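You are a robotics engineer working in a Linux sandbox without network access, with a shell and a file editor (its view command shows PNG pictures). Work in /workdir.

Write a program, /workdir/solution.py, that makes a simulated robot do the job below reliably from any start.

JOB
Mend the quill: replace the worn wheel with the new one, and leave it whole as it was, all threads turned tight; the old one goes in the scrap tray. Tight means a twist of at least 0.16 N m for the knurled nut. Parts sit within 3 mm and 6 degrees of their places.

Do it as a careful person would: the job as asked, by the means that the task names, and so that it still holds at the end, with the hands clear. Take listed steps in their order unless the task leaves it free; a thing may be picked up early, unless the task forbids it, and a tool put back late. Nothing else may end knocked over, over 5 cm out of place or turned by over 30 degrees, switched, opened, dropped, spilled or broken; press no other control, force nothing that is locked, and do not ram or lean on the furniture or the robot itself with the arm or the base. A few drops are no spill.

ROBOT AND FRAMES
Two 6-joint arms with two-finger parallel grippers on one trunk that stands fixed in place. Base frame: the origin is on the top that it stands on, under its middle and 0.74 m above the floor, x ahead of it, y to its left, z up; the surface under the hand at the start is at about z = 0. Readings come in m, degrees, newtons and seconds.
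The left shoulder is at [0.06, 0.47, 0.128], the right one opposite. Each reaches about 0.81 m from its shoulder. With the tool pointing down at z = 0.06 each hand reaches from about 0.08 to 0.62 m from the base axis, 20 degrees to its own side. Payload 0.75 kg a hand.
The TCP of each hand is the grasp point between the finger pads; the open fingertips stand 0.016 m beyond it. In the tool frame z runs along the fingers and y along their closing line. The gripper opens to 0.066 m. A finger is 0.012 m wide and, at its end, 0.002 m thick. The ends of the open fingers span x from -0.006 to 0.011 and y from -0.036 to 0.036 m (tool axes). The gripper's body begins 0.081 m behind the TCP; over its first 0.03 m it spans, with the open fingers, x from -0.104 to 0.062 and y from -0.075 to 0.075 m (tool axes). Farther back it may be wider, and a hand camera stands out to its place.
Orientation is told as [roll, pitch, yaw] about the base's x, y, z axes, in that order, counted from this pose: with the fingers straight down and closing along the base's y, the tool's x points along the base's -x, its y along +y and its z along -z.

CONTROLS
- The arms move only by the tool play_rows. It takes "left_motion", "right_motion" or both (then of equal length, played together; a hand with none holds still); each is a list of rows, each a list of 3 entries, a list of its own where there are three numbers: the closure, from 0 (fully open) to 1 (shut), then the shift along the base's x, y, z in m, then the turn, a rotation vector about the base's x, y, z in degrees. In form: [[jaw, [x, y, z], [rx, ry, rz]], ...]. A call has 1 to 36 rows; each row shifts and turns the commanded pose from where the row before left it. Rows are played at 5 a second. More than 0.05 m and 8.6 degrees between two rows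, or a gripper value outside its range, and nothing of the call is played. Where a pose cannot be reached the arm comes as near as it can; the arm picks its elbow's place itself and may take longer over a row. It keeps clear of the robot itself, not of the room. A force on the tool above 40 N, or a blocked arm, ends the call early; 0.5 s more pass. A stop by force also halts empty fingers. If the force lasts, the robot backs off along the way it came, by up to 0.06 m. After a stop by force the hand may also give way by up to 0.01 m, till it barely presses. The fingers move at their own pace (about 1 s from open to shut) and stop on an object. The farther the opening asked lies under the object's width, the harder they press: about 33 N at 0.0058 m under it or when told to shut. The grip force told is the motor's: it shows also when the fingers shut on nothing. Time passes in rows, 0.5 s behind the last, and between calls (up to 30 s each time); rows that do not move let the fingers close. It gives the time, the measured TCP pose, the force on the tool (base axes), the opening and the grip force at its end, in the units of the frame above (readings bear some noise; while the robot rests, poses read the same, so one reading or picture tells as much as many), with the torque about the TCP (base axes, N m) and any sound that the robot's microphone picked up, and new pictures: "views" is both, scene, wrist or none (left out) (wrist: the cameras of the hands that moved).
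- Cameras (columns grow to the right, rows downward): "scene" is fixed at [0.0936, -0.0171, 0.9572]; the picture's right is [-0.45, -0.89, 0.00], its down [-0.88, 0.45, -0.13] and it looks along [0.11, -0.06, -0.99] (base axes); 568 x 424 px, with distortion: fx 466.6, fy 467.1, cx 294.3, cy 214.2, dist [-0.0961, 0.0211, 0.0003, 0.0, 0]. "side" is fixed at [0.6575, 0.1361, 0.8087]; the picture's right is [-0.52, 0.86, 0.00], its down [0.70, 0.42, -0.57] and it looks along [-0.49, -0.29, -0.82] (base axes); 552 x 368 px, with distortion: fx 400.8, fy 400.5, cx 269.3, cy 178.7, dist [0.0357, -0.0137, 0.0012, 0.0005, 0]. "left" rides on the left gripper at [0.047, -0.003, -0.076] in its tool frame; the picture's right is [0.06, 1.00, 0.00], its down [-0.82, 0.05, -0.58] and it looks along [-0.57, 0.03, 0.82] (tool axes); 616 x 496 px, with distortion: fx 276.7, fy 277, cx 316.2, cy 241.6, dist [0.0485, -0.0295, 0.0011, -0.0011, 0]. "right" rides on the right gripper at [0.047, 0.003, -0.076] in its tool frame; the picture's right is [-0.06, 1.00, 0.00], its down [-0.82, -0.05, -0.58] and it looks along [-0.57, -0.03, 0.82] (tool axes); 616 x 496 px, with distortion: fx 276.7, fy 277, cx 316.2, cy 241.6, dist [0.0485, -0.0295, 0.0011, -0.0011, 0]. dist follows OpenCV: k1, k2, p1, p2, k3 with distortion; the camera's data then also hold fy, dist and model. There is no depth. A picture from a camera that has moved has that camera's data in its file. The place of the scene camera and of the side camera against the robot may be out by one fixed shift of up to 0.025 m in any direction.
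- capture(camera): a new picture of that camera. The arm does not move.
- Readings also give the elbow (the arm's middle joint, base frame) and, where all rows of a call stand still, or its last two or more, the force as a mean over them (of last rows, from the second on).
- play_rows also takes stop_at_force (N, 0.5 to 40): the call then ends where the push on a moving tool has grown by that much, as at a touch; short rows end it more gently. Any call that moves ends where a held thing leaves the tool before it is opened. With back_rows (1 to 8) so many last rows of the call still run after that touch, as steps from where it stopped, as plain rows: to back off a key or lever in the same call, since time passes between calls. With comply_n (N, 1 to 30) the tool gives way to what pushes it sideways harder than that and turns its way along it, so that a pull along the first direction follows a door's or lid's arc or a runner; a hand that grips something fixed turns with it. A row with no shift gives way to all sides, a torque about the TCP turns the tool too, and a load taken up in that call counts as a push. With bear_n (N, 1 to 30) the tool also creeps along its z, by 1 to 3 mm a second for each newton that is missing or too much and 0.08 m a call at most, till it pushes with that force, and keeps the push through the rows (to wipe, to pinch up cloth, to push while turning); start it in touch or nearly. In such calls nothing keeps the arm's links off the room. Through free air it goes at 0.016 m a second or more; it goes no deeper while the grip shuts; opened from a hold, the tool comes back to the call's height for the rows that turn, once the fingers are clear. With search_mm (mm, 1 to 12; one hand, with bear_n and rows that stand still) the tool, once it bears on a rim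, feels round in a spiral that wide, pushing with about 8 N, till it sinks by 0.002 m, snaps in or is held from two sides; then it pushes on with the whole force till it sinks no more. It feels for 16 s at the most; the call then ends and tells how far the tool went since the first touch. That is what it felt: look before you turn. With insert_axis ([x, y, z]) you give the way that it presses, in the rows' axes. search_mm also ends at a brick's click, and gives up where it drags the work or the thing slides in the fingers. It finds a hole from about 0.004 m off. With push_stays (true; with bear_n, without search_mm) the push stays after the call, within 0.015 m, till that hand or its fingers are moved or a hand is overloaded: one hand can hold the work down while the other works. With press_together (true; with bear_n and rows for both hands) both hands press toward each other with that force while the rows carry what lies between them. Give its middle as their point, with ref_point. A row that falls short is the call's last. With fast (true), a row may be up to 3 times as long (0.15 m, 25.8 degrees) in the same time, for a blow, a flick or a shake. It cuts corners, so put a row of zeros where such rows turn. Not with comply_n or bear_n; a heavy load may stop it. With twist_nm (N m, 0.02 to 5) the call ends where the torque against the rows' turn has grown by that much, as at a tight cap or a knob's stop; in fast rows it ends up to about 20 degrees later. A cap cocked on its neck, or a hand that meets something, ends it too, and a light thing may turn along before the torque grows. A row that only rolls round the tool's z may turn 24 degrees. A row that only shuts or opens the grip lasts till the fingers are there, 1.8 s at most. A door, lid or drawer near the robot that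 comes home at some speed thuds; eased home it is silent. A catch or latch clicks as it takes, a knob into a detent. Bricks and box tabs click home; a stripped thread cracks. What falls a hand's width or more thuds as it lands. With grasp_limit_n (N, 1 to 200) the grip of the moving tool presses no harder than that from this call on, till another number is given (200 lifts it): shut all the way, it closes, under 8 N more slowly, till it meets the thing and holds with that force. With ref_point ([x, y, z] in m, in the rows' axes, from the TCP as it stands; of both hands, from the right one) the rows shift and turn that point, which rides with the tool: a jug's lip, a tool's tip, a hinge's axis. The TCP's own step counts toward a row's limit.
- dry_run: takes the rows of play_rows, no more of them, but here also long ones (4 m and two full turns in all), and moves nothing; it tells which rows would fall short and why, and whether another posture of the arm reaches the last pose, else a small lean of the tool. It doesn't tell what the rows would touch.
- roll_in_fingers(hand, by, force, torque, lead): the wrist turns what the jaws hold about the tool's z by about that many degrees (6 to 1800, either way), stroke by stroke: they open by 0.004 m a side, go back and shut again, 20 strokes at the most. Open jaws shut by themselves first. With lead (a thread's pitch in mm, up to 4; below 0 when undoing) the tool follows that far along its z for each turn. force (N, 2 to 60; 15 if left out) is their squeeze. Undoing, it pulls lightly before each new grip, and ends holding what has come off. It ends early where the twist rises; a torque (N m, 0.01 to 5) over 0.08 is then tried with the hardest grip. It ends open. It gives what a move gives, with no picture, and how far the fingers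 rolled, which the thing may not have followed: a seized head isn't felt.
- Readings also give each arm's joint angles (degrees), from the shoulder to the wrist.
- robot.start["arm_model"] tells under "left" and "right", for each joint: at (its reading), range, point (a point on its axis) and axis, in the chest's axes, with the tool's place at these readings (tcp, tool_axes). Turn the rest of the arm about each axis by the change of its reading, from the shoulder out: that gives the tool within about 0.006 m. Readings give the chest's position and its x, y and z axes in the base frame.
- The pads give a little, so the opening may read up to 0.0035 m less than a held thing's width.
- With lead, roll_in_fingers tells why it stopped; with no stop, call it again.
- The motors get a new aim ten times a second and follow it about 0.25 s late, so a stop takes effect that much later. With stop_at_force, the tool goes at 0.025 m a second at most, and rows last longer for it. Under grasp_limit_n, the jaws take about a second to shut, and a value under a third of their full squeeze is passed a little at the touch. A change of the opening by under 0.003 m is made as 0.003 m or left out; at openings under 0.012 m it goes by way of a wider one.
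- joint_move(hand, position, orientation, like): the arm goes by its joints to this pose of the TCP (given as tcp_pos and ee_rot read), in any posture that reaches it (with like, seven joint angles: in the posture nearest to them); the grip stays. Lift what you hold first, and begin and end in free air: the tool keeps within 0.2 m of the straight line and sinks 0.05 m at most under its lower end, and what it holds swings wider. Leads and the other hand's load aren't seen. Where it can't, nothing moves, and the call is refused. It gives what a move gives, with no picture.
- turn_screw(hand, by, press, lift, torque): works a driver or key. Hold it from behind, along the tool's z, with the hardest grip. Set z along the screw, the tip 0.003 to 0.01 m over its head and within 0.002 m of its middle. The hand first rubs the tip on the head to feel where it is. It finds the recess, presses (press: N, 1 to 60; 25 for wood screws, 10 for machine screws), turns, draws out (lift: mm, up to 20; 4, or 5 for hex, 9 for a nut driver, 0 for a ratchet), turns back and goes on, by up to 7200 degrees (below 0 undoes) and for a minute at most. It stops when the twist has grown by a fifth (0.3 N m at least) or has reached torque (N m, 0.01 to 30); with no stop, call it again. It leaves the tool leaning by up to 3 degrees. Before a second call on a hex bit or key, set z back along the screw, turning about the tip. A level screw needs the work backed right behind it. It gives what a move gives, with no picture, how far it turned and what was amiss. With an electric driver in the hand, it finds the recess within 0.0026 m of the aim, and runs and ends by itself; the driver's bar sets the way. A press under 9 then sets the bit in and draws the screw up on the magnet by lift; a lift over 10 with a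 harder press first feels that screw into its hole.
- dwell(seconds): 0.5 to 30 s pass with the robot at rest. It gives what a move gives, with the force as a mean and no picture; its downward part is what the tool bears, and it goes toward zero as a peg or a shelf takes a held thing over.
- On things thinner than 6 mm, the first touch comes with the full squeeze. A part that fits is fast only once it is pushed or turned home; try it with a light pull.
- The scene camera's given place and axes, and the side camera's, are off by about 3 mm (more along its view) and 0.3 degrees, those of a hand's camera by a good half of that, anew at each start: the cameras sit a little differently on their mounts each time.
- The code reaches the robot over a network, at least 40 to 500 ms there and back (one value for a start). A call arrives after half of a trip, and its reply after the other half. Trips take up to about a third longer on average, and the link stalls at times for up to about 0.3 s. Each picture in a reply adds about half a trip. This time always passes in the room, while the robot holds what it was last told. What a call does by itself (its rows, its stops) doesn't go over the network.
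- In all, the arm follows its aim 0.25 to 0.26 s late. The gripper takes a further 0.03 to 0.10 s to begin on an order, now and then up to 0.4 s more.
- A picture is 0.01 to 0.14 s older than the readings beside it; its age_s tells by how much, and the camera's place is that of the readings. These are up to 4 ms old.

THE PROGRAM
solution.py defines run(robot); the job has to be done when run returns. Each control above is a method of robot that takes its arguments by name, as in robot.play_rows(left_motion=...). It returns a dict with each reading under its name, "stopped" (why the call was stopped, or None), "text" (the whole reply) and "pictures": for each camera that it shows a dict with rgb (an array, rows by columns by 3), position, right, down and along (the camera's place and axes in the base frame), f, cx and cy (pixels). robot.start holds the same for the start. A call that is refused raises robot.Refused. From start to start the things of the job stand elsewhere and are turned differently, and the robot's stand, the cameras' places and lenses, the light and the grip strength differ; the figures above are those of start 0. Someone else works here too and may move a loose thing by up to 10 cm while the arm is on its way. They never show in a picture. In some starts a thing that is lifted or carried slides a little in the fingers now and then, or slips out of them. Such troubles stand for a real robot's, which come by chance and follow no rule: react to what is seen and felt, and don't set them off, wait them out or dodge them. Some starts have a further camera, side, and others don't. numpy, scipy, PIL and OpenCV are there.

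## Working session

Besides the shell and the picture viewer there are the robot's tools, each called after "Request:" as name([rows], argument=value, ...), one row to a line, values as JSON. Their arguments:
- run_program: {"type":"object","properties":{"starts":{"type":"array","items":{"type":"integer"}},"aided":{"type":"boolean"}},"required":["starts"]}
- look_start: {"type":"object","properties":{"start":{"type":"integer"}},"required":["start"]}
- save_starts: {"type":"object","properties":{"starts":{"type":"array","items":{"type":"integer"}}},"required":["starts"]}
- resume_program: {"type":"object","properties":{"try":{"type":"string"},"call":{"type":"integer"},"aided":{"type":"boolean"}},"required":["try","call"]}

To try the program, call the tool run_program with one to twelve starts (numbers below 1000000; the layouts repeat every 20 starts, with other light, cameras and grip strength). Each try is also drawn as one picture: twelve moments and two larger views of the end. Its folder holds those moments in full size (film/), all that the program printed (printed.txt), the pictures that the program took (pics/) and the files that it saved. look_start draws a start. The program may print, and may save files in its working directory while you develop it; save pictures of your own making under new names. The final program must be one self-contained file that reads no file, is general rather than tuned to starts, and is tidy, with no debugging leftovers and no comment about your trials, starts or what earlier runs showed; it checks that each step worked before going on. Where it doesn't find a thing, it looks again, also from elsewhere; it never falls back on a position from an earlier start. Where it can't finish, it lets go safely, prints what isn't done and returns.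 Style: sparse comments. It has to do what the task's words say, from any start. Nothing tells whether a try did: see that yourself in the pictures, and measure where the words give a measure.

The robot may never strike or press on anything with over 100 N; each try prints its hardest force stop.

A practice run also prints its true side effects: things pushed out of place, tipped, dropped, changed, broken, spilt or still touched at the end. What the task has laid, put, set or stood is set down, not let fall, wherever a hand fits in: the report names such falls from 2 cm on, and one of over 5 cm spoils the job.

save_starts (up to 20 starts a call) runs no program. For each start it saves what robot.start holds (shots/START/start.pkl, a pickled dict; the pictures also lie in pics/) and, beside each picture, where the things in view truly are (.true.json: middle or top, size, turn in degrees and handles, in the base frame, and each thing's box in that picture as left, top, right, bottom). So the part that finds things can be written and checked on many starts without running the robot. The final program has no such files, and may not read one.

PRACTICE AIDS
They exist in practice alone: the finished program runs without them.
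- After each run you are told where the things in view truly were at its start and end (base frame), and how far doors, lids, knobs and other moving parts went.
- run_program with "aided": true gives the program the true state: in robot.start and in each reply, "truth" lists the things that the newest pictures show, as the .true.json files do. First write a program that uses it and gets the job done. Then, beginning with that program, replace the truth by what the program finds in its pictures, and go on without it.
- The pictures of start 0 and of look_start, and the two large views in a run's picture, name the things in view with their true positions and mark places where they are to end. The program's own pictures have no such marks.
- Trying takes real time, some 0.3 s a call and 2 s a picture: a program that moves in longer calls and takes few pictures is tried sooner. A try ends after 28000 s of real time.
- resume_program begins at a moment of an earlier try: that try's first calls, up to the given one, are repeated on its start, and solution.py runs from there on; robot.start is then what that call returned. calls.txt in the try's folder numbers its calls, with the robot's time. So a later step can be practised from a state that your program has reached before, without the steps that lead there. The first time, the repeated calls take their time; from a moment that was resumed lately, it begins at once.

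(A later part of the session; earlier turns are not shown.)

Request:
run_program(starts=[101,102,103,104,105,106,107,108,109,110,111,112], aided=false)

```text
start 101: the program ran to its end; ended at 678 s after 408 calls; force stops 0; side effects: none; picture: runs/043_start101/film.png
truly, at the start (base frame, m): new wheel middle [0.397, 0.139, 0.016], turned 11.0 degrees; wheel flange middle [0.265, 0.1, 0.113], turned -90.0 degrees; knurled nut middle [0.265, 0.1, 0.126], turned -90.0 degrees; worn wheel middle [0.265, 0.1, 0.092], turned -90.0 degrees; scrap tray top [0.337, -0.171, 0.004], turned -100.0 degrees; scrap tray middle [0.337, -0.171, 0.013], turned -100.0 degrees; leaflet middle [0.59, 0.011, 0.133], turned -97.0 degrees
truly, at the end (base frame, m): new wheel middle [0.265, 0.1, 0.092], turned -6.0 degrees; wheel flange middle [0.265, 0.1, 0.113], turned -90.0 degrees; knurled nut middle [0.265, 0.1, 0.126], turned -170.0 degrees; worn wheel middle [0.34, -0.169, 0.02], turned -153.0 degrees; scrap tray top [0.338, -0.169, 0.004], turned -100.0 degrees; dust mask middle [0.62, 0.59, 0.032], turned -65.0 degrees; tape measure middle [0.64, -0.37, 0.033], turned -120.0 degrees; scrap tray middle [0.338, -0.169, 0.013], turned -100.0 degrees; torch middle [0.63, -0.78, 0.022], turned -78.0 degrees
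The quill is mended and the worn wheel is in the scrap tray.

start 102: the program ran to its end; ended at 584 s after 452 calls; force stops 0; side effects: none; picture: runs/043_start102/film.png
truly, at the start (base frame, m): new wheel middle [0.298, 0.144, 0.016], turned -136.0 degrees; wheel flange middle [0.315, 0.05, 0.113], turned -90.0 degrees; knurled nut middle [0.315, 0.05, 0.126], turned -90.0 degrees; worn wheel middle [0.315, 0.05, 0.092], turned -90.0 degrees; scrap tray top [0.291, -0.139, 0.004], turned -87.0 degrees; scrap tray middle [0.291, -0.139, 0.013], turned -87.0 degrees; leaflet middle [0.547, -0.008, 0.133], turned -80.0 degrees
truly, at the end (base frame, m): new wheel middle [0.315, 0.05, 0.092], turned 80.0 degrees; wheel flange middle [0.315, 0.05, 0.113], turned -103.0 degrees; knurled nut middle [0.315, 0.05, 0.126], turned -179.0 degrees; worn wheel middle [0.296, -0.137, 0.02], turned -99.0 degrees; scrap tray top [0.294, -0.135, 0.004], turned -87.0 degrees; dust mask middle [0.67, 0.54, 0.032], turned -65.0 degrees; tape measure middle [0.69, -0.42, 0.033], turned -120.0 degrees
The quill is mended and the worn wheel is in the scrap tray.

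start 103: the program ran to its end; ended at 541 s after 434 calls; force stops 0; side effects: none; picture: runs/043_start103/film.png
truly, at the start (base frame, m): new wheel middle [0.381, 0.127, 0.016], turned -167.0 degrees; wheel flange middle [0.265, 0.05, 0.113], turned -90.0 degrees; knurled nut middle [0.265, 0.05, 0.126], turned -90.0 degrees; worn wheel middle [0.265, 0.05, 0.092], turned -90.0 degrees; scrap tray top [0.3, -0.25, 0.004], turned -105.0 degrees; scrap tray middle [0.3, -0.25, 0.013], turned -105.0 degrees; leaflet middle [0.567, 0.132, 0.133], turned -83.0 degrees
truly, at the end (base frame, m): new wheel middle [0.265, 0.05, 0.092], turned 176.0 degrees; wheel flange middle [0.265, 0.05, 0.113], turned -90.0 degrees; knurled nut middle [0.265, 0.05, 0.126], turned -171.0 degrees; worn wheel middle [0.3, -0.254, 0.02], turned -117.0 degrees; scrap tray top [0.301, -0.249, 0.004], turned -105.0 degrees; dust mask middle [0.62, 0.54, 0.032], turned -65.0 degrees; tape measure middle [0.64, -0.42, 0.033], turned -120.0 degrees; scrap tray middle [0.301, -0.249, 0.013], turned -105.0 degrees; leaflet middle [0.567, 0.132, 0.133], turned -83.0 degrees
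The quill is mended and the worn wheel is in the scrap tray.

start 104: the program ran to its end; ended at 688 s after 440 calls; force stops 0; side effects: none; picture: runs/043_start104/film.png
truly, at the start (base frame, m): new wheel middle [0.368, 0.286, 0.016], turned 178.0 degrees; wheel flange middle [0.315, 0.05, 0.113], turned -90.0 degrees; knurled nut middle [0.315, 0.05, 0.126], turned -90.0 degrees; worn wheel middle [0.315, 0.05, 0.092], turned -90.0 degrees; scrap tray top [0.305, -0.183, 0.004], turned -126.0 degrees; scrap tray middle [0.305, -0.183, 0.013], turned -126.0 degrees; leaflet middle [0.563, -0.033, 0.133], turned -102.0 degrees
truly, at the end (base frame, m): new wheel middle [0.315, 0.05, 0.092], turned 149.0 degrees; wheel flange middle [0.315, 0.05, 0.113], turned -90.0 degrees; knurled nut middle [0.315, 0.05, 0.126], turned -179.0 degrees; worn wheel middle [0.304, -0.184, 0.02], turned -100.0 degrees; scrap tray top [0.307, -0.18, 0.004], turned -126.0 degrees; tape measure middle [0.69, -0.42, 0.033], turned -120.0 degrees; scrap tray middle [0.307, -0.18, 0.013], turned -126.0 degrees
The quill is mended and the worn wheel is in the scrap tray.

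start 105: the program ran to its end; ended at 552 s after 436 calls; force stops 0; side effects: none; picture: runs/043_start105/film.png
truly, at the start (base frame, m): new wheel middle [0.361, 0.223, 0.016], turned 133.0 degrees; wheel flange middle [0.315, 0.05, 0.113], turned -90.0 degrees; knurled nut middle [0.315, 0.05, 0.126], turned -90.0 degrees; worn wheel middle [0.315, 0.05, 0.092], turned -90.0 degrees; scrap tray top [0.233, -0.161, 0.004], turned -100.0 degrees; scrap tray middle [0.233, -0.161, 0.013], turned -100.0 degrees; leaflet middle [0.611, 0.047, 0.133], turned -96.0 degrees
truly, at the end (base frame, m): new wheel middle [0.315, 0.05, 0.092], turned 114.0 degrees; wheel flange middle [0.315, 0.05, 0.113], turned -97.0 degrees; knurled nut middle [0.315, 0.05, 0.126], turned -168.0 degrees; worn wheel middle [0.23, -0.162, 0.02], turned -144.0 degrees; scrap tray top [0.234, -0.16, 0.004], turned -100.0 degrees; dust mask middle [0.67, 0.54, 0.032], turned -65.0 degrees; tape measure middle [0.69, -0.42, 0.033], turned -120.0 degrees; scrap tray middle [0.234, -0.16, 0.013], turned -100.0 degrees
The quill is mended and the worn wheel is in the scrap tray.

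start 106: the program ran to its end; ended at 549 s after 435 calls; force stops 0; side effects: none; picture: runs/043_start106/film.png
truly, at the start (base frame, m): new wheel middle [0.35, 0.365, 0.016], turned -67.0 degrees; wheel flange middle [0.315, 0.1, 0.113], turned -90.0 degrees; knurled nut middle [0.315, 0.1, 0.126], turned -90.0 degrees; worn wheel middle [0.315, 0.1, 0.092], turned -90.0 degrees; scrap tray top [0.385, -0.113, 0.004], turned -80.0 degrees; leaflet middle [0.631, 0.055, 0.133], turned -91.0 degrees
truly, at the end (base frame, m): new wheel middle [0.315, 0.1, 0.092], turned -103.0 degrees; wheel flange middle [0.315, 0.1, 0.113], turned -91.0 degrees; knurled nut middle [0.315, 0.1, 0.126], turned -166.0 degrees; worn wheel middle [0.383, -0.112, 0.02], turned -143.0 degrees; scrap tray top [0.387, -0.112, 0.004], turned -80.0 degrees; dust mask middle [0.67, 0.59, 0.032], turned -65.0 degrees; tape measure middle [0.69, -0.37, 0.033], turned -120.0 degrees
The quill is mended and the worn wheel is in the scrap tray.

start 107: the program ran to its end; ended at 569 s after 460 calls; force stops 0; side effects: none; picture: runs/043_start107/film.png
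truly, at the start (base frame, m): new wheel middle [0.316, 0.301, 0.016], turned -105.0 degrees; wheel flange middle [0.315, 0.05, 0.113], turned -90.0 degrees; knurled nut middle [0.315, 0.05, 0.126], turned -90.0 degrees; worn wheel middle [0.315, 0.05, 0.092], turned -90.0 degrees; scrap tray top [0.306, -0.21, 0.004], turned -71.0 degrees; scrap tray middle [0.306, -0.21, 0.013], turned -71.0 degrees; leaflet middle [0.614, -0.044, 0.133], turned -80.0 degrees
truly, at the end (base frame, m): new wheel middle [0.315, 0.05, 0.092], turned -130.0 degrees; wheel flange middle [0.315, 0.05, 0.113], turned -90.0 degrees; knurled nut middle [0.315, 0.05, 0.126], turned -176.0 degrees; worn wheel middle [0.309, -0.209, 0.02], turned -114.0 degrees; scrap tray top [0.308, -0.209, 0.004], turned -71.0 degrees; dust mask middle [0.67, 0.54, 0.032], turned -65.0 degrees; tape measure middle [0.69, -0.42, 0.033], turned -120.0 degrees; scrap tray middle [0.308, -0.209, 0.013], turned -71.0 degrees
The quill is mended and the worn wheel is in the scrap tray.

start 108: the program ran to its end; ended at 561 s after 430 calls; force stops 0; side effects: none; picture: runs/043_start108/film.png
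truly, at the start (base frame, m): new wheel middle [0.399, 0.175, 0.016], turned 129.0 degrees; wheel flange middle [0.265, 0.1, 0.113], turned -90.0 degrees; knurled nut middle [0.265, 0.1, 0.126], turned -90.0 degrees; worn wheel middle [0.265, 0.1, 0.092], turned -90.0 degrees; scrap tray top [0.346, -0.15, 0.004], turned -64.0 degrees; scrap tray middle [0.346, -0.15, 0.013], turned -64.0 degrees; leaflet middle [0.576, 0.024, 0.133], turned -91.0 degrees
truly, at the end (base frame, m): new wheel middle [0.265, 0.1, 0.092], turned 109.0 degrees; wheel flange middle [0.265, 0.1, 0.113], turned -90.0 degrees; knurled nut middle [0.265, 0.1, 0.126], turned 169.0 degrees; worn wheel middle [0.346, -0.151, 0.02], turned -122.0 degrees; scrap tray top [0.349, -0.148, 0.004], turned -64.0 degrees; dust mask middle [0.62, 0.59, 0.032], turned -65.0 degrees; tape measure middle [0.64, -0.37, 0.033], turned -120.0 degrees; scrap tray middle [0.349, -0.148, 0.013], turned -64.0 degrees
The quill is mended and the worn wheel is in the scrap tray.

start 109: the program ran to its end; ended at 614 s after 460 calls; force stops 0; side effects: none; picture: runs/043_start109/film.png
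truly, at the start (base frame, m): new wheel middle [0.291, 0.24, 0.016], turned -19.0 degrees; wheel flange middle [0.265, 0.0, 0.113], turned -90.0 degrees; knurled nut middle [0.265, 0.0, 0.126], turned -90.0 degrees; worn wheel middle [0.265, 0.0, 0.092], turned -90.0 degrees; scrap tray top [0.268, -0.289, 0.004], turned -78.0 degrees; leaflet middle [0.533, -0.136, 0.133], turned -94.0 degrees; scrap tray middle [0.268, -0.289, 0.013], turned -78.0 degrees
truly, at the end (base frame, m): new wheel middle [0.265, 0.0, 0.092], turned -41.0 degrees; wheel flange middle [0.265, 0.0, 0.113], turned -89.0 degrees; knurled nut middle [0.265, 0.0, 0.126], turned -176.0 degrees; worn wheel middle [0.268, -0.293, 0.02], turned -116.0 degrees; scrap tray top [0.269, -0.289, 0.004], turned -78.0 degrees; dust mask middle [0.62, 0.49, 0.032], turned -65.0 degrees; tape measure middle [0.64, -0.47, 0.033], turned -120.0 degrees; scrap tray middle [0.269, -0.289, 0.013], turned -78.0 degrees; leaflet middle [0.533, -0.136, 0.133], turned -94.0 degrees
The quill is mended and the worn wheel is in the scrap tray.

start 110: the program ran to its end; ended at 637 s after 468 calls; force stops 0; side effects: none; picture: runs/043_start110/film.png
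truly, at the start (base frame, m): new wheel middle [0.248, 0.239, 0.016], turned 79.0 degrees; wheel flange middle [0.265, 0.1, 0.113], turned -90.0 degrees; knurled nut middle [0.265, 0.1, 0.126], turned -90.0 degrees; worn wheel middle [0.265, 0.1, 0.092], turned -90.0 degrees; scrap tray top [0.163, -0.08, 0.004], turned -71.0 degrees; leaflet middle [0.509, 0.166, 0.133], turned -86.0 degrees
truly, at the end (base frame, m): new wheel middle [0.265, 0.1, 0.092], turned 104.0 degrees; wheel flange middle [0.265, 0.1, 0.113], turned -95.0 degrees; knurled nut middle [0.265, 0.1, 0.126], turned 174.0 degrees; worn wheel middle [0.159, -0.08, 0.02], turned -134.0 degrees; scrap tray top [0.164, -0.078, 0.004], turned -71.0 degrees; dust mask middle [0.62, 0.59, 0.032], turned -65.0 degrees; tape measure middle [0.64, -0.37, 0.033], turned -120.0 degrees; leaflet middle [0.509, 0.166, 0.133], turned -86.0 degrees; torch middle [0.63, -0.78, 0.022], turned -78.0 degrees
The quill is mended and the worn wheel is in the scrap tray.

start 111: the program ran to its end; ended at 618 s after 417 calls; force stops 0; side effects: none; picture: runs/043_start111/film.png
truly, at the start (base frame, m): new wheel middle [0.256, 0.315, 0.016], turned -75.0 degrees; wheel flange middle [0.215, 0.1, 0.113], turned -90.0 degrees; knurled nut middle [0.215, 0.1, 0.126], turned -90.0 degrees; worn wheel middle [0.215, 0.1, 0.092], turned -90.0 degrees; scrap tray top [0.268, -0.073, 0.004], turned -59.0 degrees; leaflet middle [0.499, -0.015, 0.133], turned -92.0 degrees; tape measure middle [0.59, -0.37, 0.033], turned -120.0 degrees
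truly, at the end (base frame, m): new wheel middle [0.215, 0.1, 0.092], turned -104.0 degrees; wheel flange middle [0.215, 0.1, 0.113], turned -89.0 degrees; knurled nut middle [0.215, 0.1, 0.126], turned -175.0 degrees; worn wheel middle [0.269, -0.074, 0.02], turned -118.0 degrees; scrap tray top [0.27, -0.071, 0.004], turned -59.0 degrees; dust mask middle [0.57, 0.59, 0.032], turned -65.0 degrees; tape measure middle [0.59, -0.37, 0.033], turned -120.0 degrees; torch middle [0.58, -0.78, 0.022], turned -78.0 degrees
The quill is mended and the worn wheel is in the scrap tray.

start 112: the program ran to its end; ended at 558 s after 422 calls; force stops 0; side effects: none; picture: runs/043_start112/film.png
truly, at the start (base frame, m): new wheel middle [0.299, 0.181, 0.016], turned -28.0 degrees; wheel flange middle [0.315, 0.05, 0.113], turned -90.0 degrees; knurled nut middle [0.315, 0.05, 0.126], turned -90.0 degrees; worn wheel middle [0.315, 0.05, 0.092], turned -90.0 degrees; scrap tray top [0.232, -0.16, 0.004], turned -65.0 degrees; scrap tray middle [0.232, -0.16, 0.013], turned -65.0 degrees; leaflet middle [0.567, 0.15, 0.133], turned -73.0 degrees
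truly, at the end (base frame, m): new wheel middle [0.315, 0.05, 0.092], turned -62.0 degrees; wheel flange middle [0.315, 0.05, 0.113], turned -98.0 degrees; knurled nut middle [0.315, 0.05, 0.126], turned 176.0 degrees; worn wheel middle [0.235, -0.161, 0.02], turned -109.0 degrees; scrap tray top [0.234, -0.157, 0.004], turned -65.0 degrees; dust mask middle [0.67, 0.54, 0.032], turned -65.0 degrees; tape measure middle [0.69, -0.42, 0.033], turned -120.0 degrees; leaflet middle [0.567, 0.15, 0.133], turned -73.0 degrees; scrap tray middle [0.234, -0.157, 0.013], turned -65.0 degrees
The quill is mended and the worn wheel is in the scrap tray.
```

```bash
cd /workdir; cat dev/wr.sh; bash dev/wr.sh $(cd runs; ls -d 042* 043*) 2>&1 | cut -c1-260; grep -c "out of reach\| dry " runs/043*/trace.txt | tr '\n' ' '
```

```text
for r in "$@"; do echo -n "$r:"; grep -h 'wrench\|STOP\|torque grew' /workdir/runs/$r/trace.txt | sed -E 's/\[ +/[/g' | awk '{for(i=1;i<=NF;i++){if($i=="Tz")t=$(i+1);if($i=="yaw")y=$(i+1);if($i=="op")f=$(i+2)}; if($1>p+1)printf "\n   [%d grip %s]",$1,f; p=$1; printf " %s:%s",y,t; if(/grew/)printf " STOP"}END{print ""}'; done
042_start100:
   [39 grip 33.2] -91:-0.38 -83:-0.23 -74:-0.12 -66:-0.07 -58:-0.1 -50:-0.07
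   [408 grip 33.4] -31:-0.34 STOP
   [416 grip 33.3] 222:0.3 219:0.28 216:0.34
043_start101:
   [39 grip 32.8] -217:-0.35 -209:-0.3 -200:-0.15 -192:-0.12 -183:-0.11 -176:-0.08
   [391 grip 33.3] -143:-0.31 STOP
   [397 grip 32.4] 96:0.29 93:0.32 90:0.34
043_start102:
   [39 grip 33.4] -211:-0.38 -202:-0.23 -194:-0.13 -186:-0.08 -178:-0.1 -169:-0.08
   [425 grip 32.8] -134:-0.27 STOP
   [435 grip 33.0] 101:0.27 98:0.3 95:0.35
043_start103:
   [38 grip 32.3] -218:-0.37 -210:-0.25 -201:-0.23 -193:-0.14 -185:-0.08 -177:-0.11
   [416 grip 33.0] -145:-0.29 STOP
   [424 grip 33.0] 95:0.33 92:0.31 89:0.37
043_start104:
   [43 grip 32.7] -211:-0.39 -202:-0.22 -194:-0.15 -186:-0.08 -178:-0.08 -170:-0.06
   [420 grip 33.2] -136:-0.31 STOP
   [429 grip 33.3] 102:0.32 99:0.31 96:0.31
043_start105:
   [44 grip 33.0] -212:-0.35 -203:-0.26 -195:-0.16 -187:-0.1 -179:-0.05 -171:-0.1
   [418 grip 33.0] -143:-0.27 STOP
   [426 grip 33.1] 100:0.29 97:0.31 94:0.32
043_start106:
   [41 grip 33.1] -213:-0.33 -204:-0.28 -196:-0.16 -188:-0.06 -180:-0.07 -172:-0.06
   [415 grip 32.3] -142:-0.28 STOP
   [424 grip 32.7] 99:0.31 97:0.29 94:0.38
043_start107:
   [43 grip 33.1] -212:-0.34 -203:-0.23 -194:-0.11 -186:-0.06 -178:-0.07 -170:-0.1
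   [440 grip 32.8] -148:-0.21 STOP
   [449 grip 33.1] 100:0.26 97:0.31 94:0.29
043_start108:
   [43 grip 32.7] -214:-0.37 -205:-0.26 -197:-0.14 -189:-0.07 -181:-0.09 -173:-0.09
   [411 grip 32.8] -156:-0.27 STOP
   [419 grip 32.9] 99:0.32 96:0.36 93:0.3
043_start109:
   [40 grip 33.1] -218:-0.31 -210:-0.25 -201:-0.15 -193:-0.06 -185:-0.03 -177:-0.06
   [440 grip 32.7] -146:-0.18 STOP
   [449 grip 33.0] 94:0.24 91:0.28 89:0.3 86:0.32
043_start110:
   [40 grip 32.9] -214:-0.33 -206:-0.26 -197:-0.15 -189:-0.04 -181:-0.05 -173:-0.03
   [448 grip 32.8] -156:-0.31 STOP
   [457 grip 33.6] 98:0.33 95:0.32 92:0.38
043_start111:
   [39 grip 32.6] -222:-0.37 -213:-0.3 -205:-0.15 -197:-0.07 -189:-0.06 -181:-0.05
   [399 grip 32.8] -155:-0.33 STOP
   [407 grip 33.2] 92:0.33 89:0.33 86:0.34
043_start112:
   [42 grip 32.8] -217:-0.29 -209:-0.27 -200:-0.13 -192:-0.06 -184:-0.09 -176:-0.05
   [405 grip 33.1] -167:-0.31 STOP
   [411 grip 32.9] 95:0.3 92:0.31 89:0.33
runs/043_start101/trace.txt:0 runs/043_start102/trace.txt:0 runs/043_start103/trace.txt:0 runs/043_start104/trace.txt:0 runs/043_start105/trace.txt:0 runs/043_start106/trace.txt:0 runs/043_start107/trace.txt:0 runs/043_start108/trace.txt:0 runs/043_start109/trace.txt:0 runs/043_start110/trace.txt:0 runs/043_start111/trace.txt:0 runs/043_start112/trace.txt:0 
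```

View /workdir/runs/043_start102/film.png

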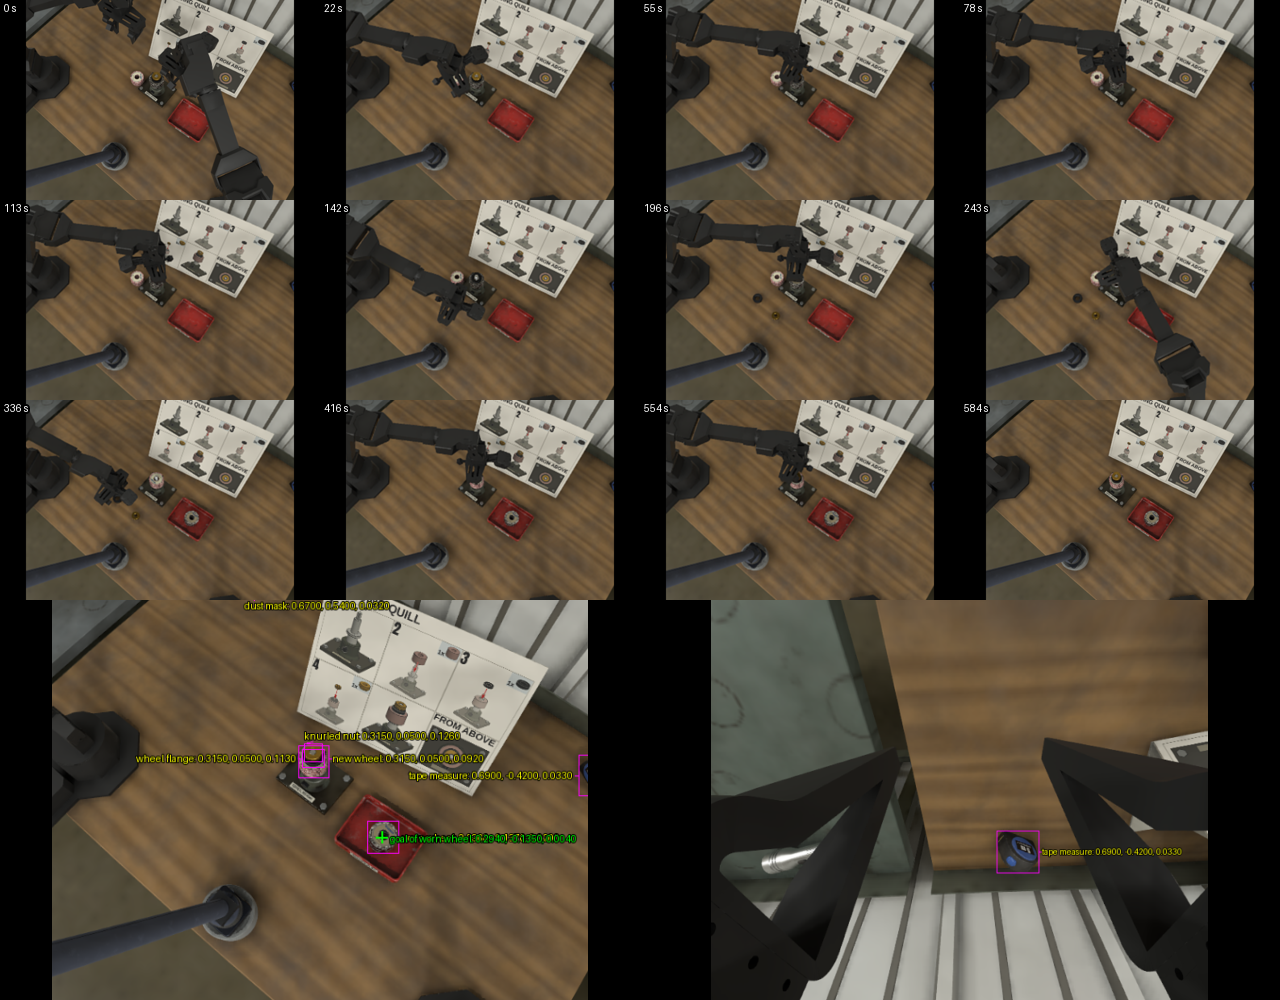

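```bash
cd /workdir && ls dev/src && wc -l dev/src/* && cat dev/build.sh
```

```text
a_base.py
b_view.py
c_quill.py
d_parts.py
e_arm.py
f_bench.py
g_job.py
   76 dev/src/a_base.py
  226 dev/src/b_view.py
   52 dev/src/c_quill.py
  177 dev/src/d_parts.py
  279 dev/src/e_arm.py
  241 dev/src/f_bench.py
  575 dev/src/g_job.py
 1626 total
#!/bin/bash
cd /workdir/dev; cat src/*.py $1 > ../solution.py
```

```bash
cd /workdir && cat dev/src/a_base.py dev/src/b_view.py dev/src/c_quill.py
```

```text
"""Replace the worn wheel of the grinding quill.

Each arm's joints are calibrated against the quill's base plate with the hand camera. The arm nearer
to the quill strips and rebuilds it; the arm nearer to the scrap tray takes the worn wheel there.
"""
import itertools
from functools import cached_property

import cv2
import numpy as np
from numpy.linalg import inv, norm
from scipy.ndimage import map_coordinates
from scipy.spatial import KDTree
from scipy.spatial.transform import Rotation

UP = np.array([0.0, 0.0, 1.0])
DOWNWARD = np.diag([-1.0, 1.0, -1.0])
DEG = np.pi / 180
BENCH_MIDDLE, BENCH_HALF, BENCH_BORDER = np.array([0.32, 0.0]), np.array([0.26, 0.5]), 0.14


class Trouble(Exception):
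    """The job cannot be finished."""


class Setback(Exception):
    """A step did not work and has to be tried again."""


def frame(rotation=np.eye(3), place=(0, 0, 0)):
    pose = np.eye(4)
    pose[:3, :3], pose[:3, 3] = rotation, place
    return pose


def spin(vector):
    return Rotation.from_rotvec(vector).as_matrix()


def apply(pose, points):
    return np.asarray(points) @ pose[:3, :3].T + pose[:3, 3]


def nudged(pose, step):
    """The pose shifted by step[:3] and turned about its own origin by step[3:]."""
    return frame(spin(step[3:]) @ pose[:3, :3], pose[:3, 3] + step[:3])


def raised(pose, height):
    return frame(pose[:3, :3], pose[:3, 3] + UP * height)


def gap(start, end):
    """The step that nudges start into end."""
    return np.r_[end[:3, 3] - start[:3, 3], Rotation.from_matrix(end[:3, :3] @ start[:3, :3].T).as_rotvec()]


def hand_pose(xy, z, yaw, lean=0.0):
    """Fingers down, or leaning out toward the heading yaw, in which the hand camera looks."""
    return frame(spin(UP * yaw) @ spin([0, -lean, 0]) @ DOWNWARD, [xy[0], xy[1], z])


def along(axis, place):
    """A pose whose z runs along this axis."""
    side = np.cross(axis, np.eye(3)[np.abs(axis).argmin()])
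    side /= norm(side)
    return frame(np.c_[np.cross(side, axis), side, axis], place)


def heading(angle):
    return np.array([np.cos(angle), np.sin(angle)])


def bearing(vector):
    return np.arctan2(vector[1], vector[0])


# ---------------------------------------------------------------- pictures

class View:
    """A picture with its lens and its camera's pose."""

    def __init__(self, picture, gains=1.0):
        self.rgb = np.float32(np.asarray(picture["rgb"]) * gains)
        self.focal = np.array([picture["f"], picture.get("fy", picture["f"])])
        self.centre = np.array([picture["cx"], picture["cy"]])
        self.dist = np.array(picture.get("dist", np.zeros(5)), float)
        axes = np.array([picture["right"], picture["down"], picture["along"]], float).T
        self.pose = frame(Rotation.from_matrix(axes).as_matrix(), picture["position"])
        self.channels = {}

    def project(self, points):
        local = apply(inv(self.pose), points)
        flat = np.clip(local[..., :2] / np.maximum(local[..., 2:], 1e-3), -1.3, 1.3)
        x, y = flat[..., 0], flat[..., 1]
        k1, k2, p1, p2, k3 = self.dist
        r = x * x + y * y
        gain = 1 + r * (k1 + r * (k2 + r * k3))
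        bent = [x * gain + 2 * p1 * x * y + p2 * (r + 2 * x * x), y * gain + p1 * (r + 2 * y * y) + 2 * p2 * x * y]
        return np.stack(bent, -1) * self.focal + self.centre

    def inside(self, pixels, margin=2):
        return ((pixels >= margin) & (pixels <= np.array(self.rgb.shape[1::-1]) - 1 - margin)).all(-1)

    def channel(self, name):
        if name not in self.channels:
            self.channels[name] = np.ascontiguousarray(CHANNELS[name](*np.moveaxis(self.rgb, 2, 0)), np.float32)
        return self.channels[name]

    def tints(self):
        """Lightness, blueness and redness on a log scale, so that light and colour cast only shift them."""
        r, g, b = np.moveaxis(np.log(self.rgb + 12), 2, 0)
        return np.dstack([(r + g + b) / 3, b - (r + g) / 2, r - g])

    def balance(self):
        """The gains that give the bench's top, the commonest middling colour where it lies, its plain look."""
        grid = grid_about(BENCH_MIDDLE, BENCH_HALF * 0.8, 0.012)
        tints, shown = self.plan(cv2.blur(self.tints(), (5, 5)), grid, 0)
        alike = (np.abs(tints[shown][:, None] - tints[shown]) < [0.3, 0.08, 0.05]).all(2)
        likely = np.exp(-0.5 * norm((tints[shown] - WOOD) / [0.45, 0.3, 0.3], axis=1) ** 2)
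        return WOOD_RGB / np.median(self.plan(self.rgb, grid, 0)[0][shown][alike[(alike.sum(1) * likely).argmax()]], 0)

    @cached_property
    def shades(self):
        """The tints against those of the bench's top."""
        tints = self.tints()[::4, ::4].reshape(-1, 3)
        wood = np.median(np.vstack([tints[(np.abs(tints - WOOD) < [0.7, 0.2, 0.12]).all(1)], WOOD]), 0)
        return np.float32(cv2.GaussianBlur(self.tints(), (0, 0), 0.9) - wood)

    def shades_at(self, pixels):
        spots = np.float32(pixels).reshape(len(pixels), -1, 2)
        return cv2.remap(self.shades, spots, None, cv2.INTER_LINEAR, borderMode=cv2.BORDER_REPLICATE).reshape(*pixels.shape[:-1], 3)

    def sharpness(self, pixels, tangents, reach):
        """How much of an edge runs through these pixels, times the tangents' lengths; below zero where there is none."""
        lengths = norm(tangents, axis=-1) + 1e-6
        across = tangents[..., ::-1] * [1, -1] / lengths[..., None] * reach
        return (np.tanh(contrast(self.shades_at(pixels + across), self.shades_at(pixels - across)) / 0.45) - 0.35) * lengths

    def plan(self, image, grid, z):
        """The image as it would lie on the level z, and which cells it covers."""
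        pixels = self.project(np.dstack([grid, np.full(grid.shape[:2], z)])).astype(np.float32)
        return cv2.remap(image, pixels, None, cv2.INTER_LINEAR, borderMode=cv2.BORDER_REPLICATE), self.inside(pixels, 0)


WOOD, WOOD_RGB = np.array([4.55, -0.42, 0.22]), np.array([110, 86, 60])
CHANNELS = {
    "light": lambda r, g, b: (r + g + b) / 3,
    "dark": lambda r, g, b: -np.minimum(r, 110),
    "gold": lambda r, g, b: np.maximum((r + g) / 2 - 1.8 * b, -40),
    "cool": lambda r, g, b: b - r,
    "warmth": lambda r, g, b: (r - b) / (r + g + b + 30),
}


def contrast(shades, others):
    return norm((shades - others) * [1, 1.5, 1.5], axis=-1)


def likeness(shades, tint):
    return np.exp(-0.5 * (((shades - tint) / [1, 0.2, 0.15]) ** 2).sum(-1))


def disc(size):
    return cv2.getStructuringElement(cv2.MORPH_ELLIPSE, (size, size))


def grid_about(centre, half, step):
    half = np.broadcast_to(half, 2)
    xs, ys = (np.arange(-round(h / step), round(h / step) + 1) * step + c for c, h in zip(centre, half))
    return np.stack(np.meshgrid(xs, ys, indexing="ij"), -1)


class Edges:
    """Points on a model's edges; the named channel falls from the left of the tangent to its right."""

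    def __init__(self, points, tangents, channel, weight=1.0):
        self.points, self.tangents = np.array(points), np.array(tangents)
        self.channel = np.broadcast_to(channel, len(self.points))
        self.weight = np.broadcast_to(weight, len(self.points))

    def __add__(self, other):
        return Edges(*(np.concatenate([getattr(self, key), getattr(other, key)])
                       for key in ("points", "tangents", "channel", "weight")))

    def __getitem__(self, keep):
        return Edges(self.points[keep], self.tangents[keep], self.channel[keep], self.weight[keep])


def polyline(corners, count, channel, weight=1.0):
    corners = np.array(corners, float)
    sides = np.diff(corners, axis=0)
    shares = (np.arange(count) + 1.0) / (count + 1)
    points = corners[:-1, None] + sides[:, None] * shares[:, None]
    return Edges(points.reshape(-1, 3), np.repeat(sides / norm(sides, axis=1)[:, None], count, 0), channel, weight)


def rectangle(x0, x1, half, z, count, channel, weight=1.0):
    return polyline([(x0, -half, z), (x1, -half, z), (x1, half, z), (x0, half, z), (x0, -half, z)], count, channel, weight)


def circle(radius, z, channel, weight=1.0, count=36, hole=False):
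    angles = np.arange(count) * 2 * np.pi / count
    cos, sin = np.cos(angles), np.sin(angles)
    return Edges(np.c_[radius * cos, radius * sin, np.full(count, z)],
                 np.c_[-sin, cos, np.zeros(count)] * (-1 if hole else 1), channel, weight)


def edge_normals(view, edges, pose):
    pixels = view.project(apply(pose, edges.points))
    along = view.project(apply(pose, edges.points + edges.tangents * 1e-4)) - pixels
    along /= norm(along, axis=1)[:, None] + 1e-12
    return pixels, along[:, ::-1] * [-1, 1]


def nearest_edges(view, edges, pixels, normals, reach):
    """How far along its normal each point finds its steepest edge, and how steep that is."""
    steps = np.arange(-reach - 1.5, reach + 1.51, 0.25)
    across = normals[:, None, None, ::-1] * [1, -1] * np.array([-0.8, 0, 0.8])[:, None]
    spots = pixels[:, None, None] + normals[:, None, None] * steps[:, None, None] + across
    values = np.zeros(spots.shape[:2])
    for name in set(edges.channel):
        some = edges.channel == name
        values[some] = map_coordinates(view.channel(name), [spots[some, ..., 1], spots[some, ..., 0]],
                                       order=1, mode="nearest").mean(2)
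    fall, steps = values[:, :-8] - values[:, 8:], steps[4:-4]
    best = fall[:, 2:-2].argmax(1) + 2
    before, peak, after = (fall[np.arange(len(fall)), best + k] for k in (-2, 0, 2))
    offsets = steps[best] + np.clip(0.25 * (before - after) / np.minimum(before - 2 * peak + after, -1e-6), -0.5, 0.5)
    return offsets, np.where((peak >= before) & (peak >= after), peak, 0)


def fit_edges(view, edges, pose, sigma, reaches, pivot=None):
    """Move a model onto its edges in the view, within the uncertainty sigma of a step about the pivot.

    Gives the new pose, the share of the edges that was found, and the step's information matrix.
    """
    pivot = frame(place=pose[:3, 3] if pivot is None else pivot)
    prior = np.diag(1 / np.maximum(sigma, 1e-7) ** 2)
    step, share, information = np.zeros(6), 0.0, np.zeros((6, 6))

    def moved(by):
        return nudged(pivot, by) @ inv(pivot) @ pose

    for reach in reaches:
        pixels, normals = edge_normals(view, edges, moved(step))
        offsets, steepness = nearest_edges(view, edges, pixels, normals, reach)
        shown = view.inside(pixels)
        trust = shown * edges.weight * np.clip((steepness - 4) / 10, 0, 1)
        slopes = np.stack([((view.project(apply(moved(step + e), edges.points)) - pixels) * normals).sum(1) / 1e-5
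                           for e in np.eye(6) * 1e-5], 1)
        change = np.zeros(6)
        for scale in np.geomspace(reach, max(0.4, reach / 5), 6):
            weights = trust / (1 + ((offsets - slopes @ change) / scale) ** 2) ** 2 / 0.4 ** 2
            information = slopes.T @ (slopes * weights[:, None])
            change = np.linalg.solve(information + prior, slopes.T @ (weights * offsets) - prior @ step)
        step = step + change
        found = (trust > 0.3 * edges.weight) & (np.abs(offsets - slopes @ change) < 0.9)
        share = (found * edges.weight).sum() / max((shown * edges.weight).sum(), 0.4 * edges.weight.sum(), 1e-9)
    return moved(step), share, information


def search_edges(view, edges_at, pose, sigma, steps):
    """Fit a model from the best of these steps from a guess; gives its pose and the share of its edges found."""
    edges = edges_at(pose)
    poses = np.tile(pose, (len(steps), 1, 1))
    poses[:, :3, :3], poses[:, :3, 3] = spin(steps[:, 3:]) @ pose[:3, :3], pose[:3, 3] + steps[:, :3]
    pixels = view.project(edges.points @ poses[:, :3, :3].transpose(0, 2, 1) + poses[:, None, :3, 3])
    normals = edge_normals(view, edges, pose)[1]
    image = cv2.GaussianBlur(view.channel(edges.channel[0]), (0, 0), 1)
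    before, after = (map_coordinates(image, (pixels + side * normals).T[::-1], order=1, mode="nearest") for side in (-1, 1))
    scores, fits = np.clip(before - after, -20, 20).sum(0), []
    while len(fits) < 4 and not (fits and fits[-1][1] > 0.75):
        best = scores.argmax()
        fits.append(fit_edges(view, edges_at(poses[best]), poses[best], sigma, [2.5, 2, 1.5])[:2])
        scores[np.abs(pixels - pixels[best]).max((1, 2)) < 4] = -np.inf
    return max(fits, key=lambda fit: fit[1])


def offsets_grid(*ranges):
    return np.stack(np.meshgrid(*ranges), -1).reshape(-1, len(ranges))


def behind(eye, points, pose, solids):
    """Which points are hidden from the eye by upright cylinders (radius, foot, top) at this pose."""
    eye, points = apply(inv(pose), eye), apply(inv(pose), points)
    hidden = np.zeros(len(points), bool)
    for radius, foot, top in solids:
        for z in np.linspace(foot, top, 7):
            share = (z - eye[2]) / (points[:, 2] - eye[2])
            hidden |= (norm(eye[:2] + (points[:, :2] - eye[:2]) * share[:, None], axis=1) < radius) & (points[:, 2] < z - 0.001)
    return hidden


def peaks(score, count, spacing):
    score, found = score.copy(), []
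    for _ in range(count):
        i, j = np.unravel_index(score.argmax(), score.shape)
        found.append((i, j))
        score[max(0, i - spacing):i + spacing + 1, max(0, j - spacing):j + spacing + 1] = -np.inf
    return found


# ---------------------------------------------------------------- the quill

PLATE_TOP, SHOULDER_TOP, STUD_TOP = 0.008, 0.117, 0.1325
PLATE_HALF, BOLT_AT = np.array([0.05, 0.065]), np.array([0.04, 0.055])
LABEL = (-0.0477, -0.0361, 0.0309)
BODY = [(0.032, 0.008, 0.016), (0.027, 0.016, 0.048), (0.019, 0.048, 0.076), (0.011, 0.076, 0.118)]


def plate_edges():
    edges = rectangle(*LABEL, PLATE_TOP, 7, "light")
    edges += rectangle(-PLATE_HALF[0], *PLATE_HALF, PLATE_TOP, 10, "cool", 0.1)
    for signs in itertools.product((-1, 1), repeat=2):
        corners = [(*(BOLT_AT * signs + 0.0079 * heading(k * np.pi / 3)), 0.0126) for k in range(7)]
        edges += polyline(corners, 3, "light")
    return edges


PLATE = plate_edges()


def find_plate(view, centre, half, yaws, scales=(1.0,), count=1):
    """The likeliest places of the base plate as (score, xy, yaw), best first."""
    step = 0.002
    grid = grid_about(centre, np.add(half, 0.1), step)
    light, shown = view.plan(np.sqrt(view.channel("light")), grid, PLATE_TOP)
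    warmth, _ = view.plan(cv2.GaussianBlur(view.channel("warmth"), (0, 0), 1), grid, PLATE_TOP)
    light, warmth = (np.where(shown, image, image[shown].mean() if shown.any() else 0) for image in (light, warmth))
    spots = light - cv2.blur(light, (13, 13))
    cells = grid_about((0, 0), 0.1, step)
    scores, choices = [], list(itertools.product(yaws, scales))
    for yaw, scale in choices:
        local = cells @ spin(UP * yaw)[:2, :2] / scale
        beyond = (np.abs(local) - PLATE_HALF).max(2)
        bolts = norm(np.abs(local) - BOLT_AT, axis=2) < 0.007
        label = (local[..., 0] > LABEL[0]) & (local[..., 0] < LABEL[1]) & (np.abs(local[..., 1]) < LABEL[2])
        drawn = np.float32(0.6 * (beyond > 0) + bolts + 0.7 * label)
        used = (beyond < 0.014) & (norm(local, axis=2) > 0.034)
        scores.append(correlation(warmth, beyond > 0, used) + correlation(spots, drawn - cv2.blur(drawn, (13, 13)), used))
    scores, middle = np.array(scores), grid[50:-50, 50:-50]
    best = scores.max(0)
    return [(best[cell], middle[cell], choices[scores[(slice(None), *cell)].argmax()][0]) for cell in peaks(best, count, 25)]


def correlation(image, template, used):
    """The normalised correlation of the template's used cells at each place of the image."""
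    image, mask = np.float32(image - image.mean()), np.float32(used)
    template = np.float32((template - template[used].mean()) * used)
    total, squares = (cv2.matchTemplate(layer, mask, cv2.TM_CCORR) for layer in (image, image * image))
    spread = np.maximum(squares - total ** 2 / mask.sum(), 0) + 0.02 * image.var() * mask.sum() + 1e-9
    return cv2.matchTemplate(image, template, cv2.TM_CCORR) / np.sqrt(spread * (template ** 2).sum())
```

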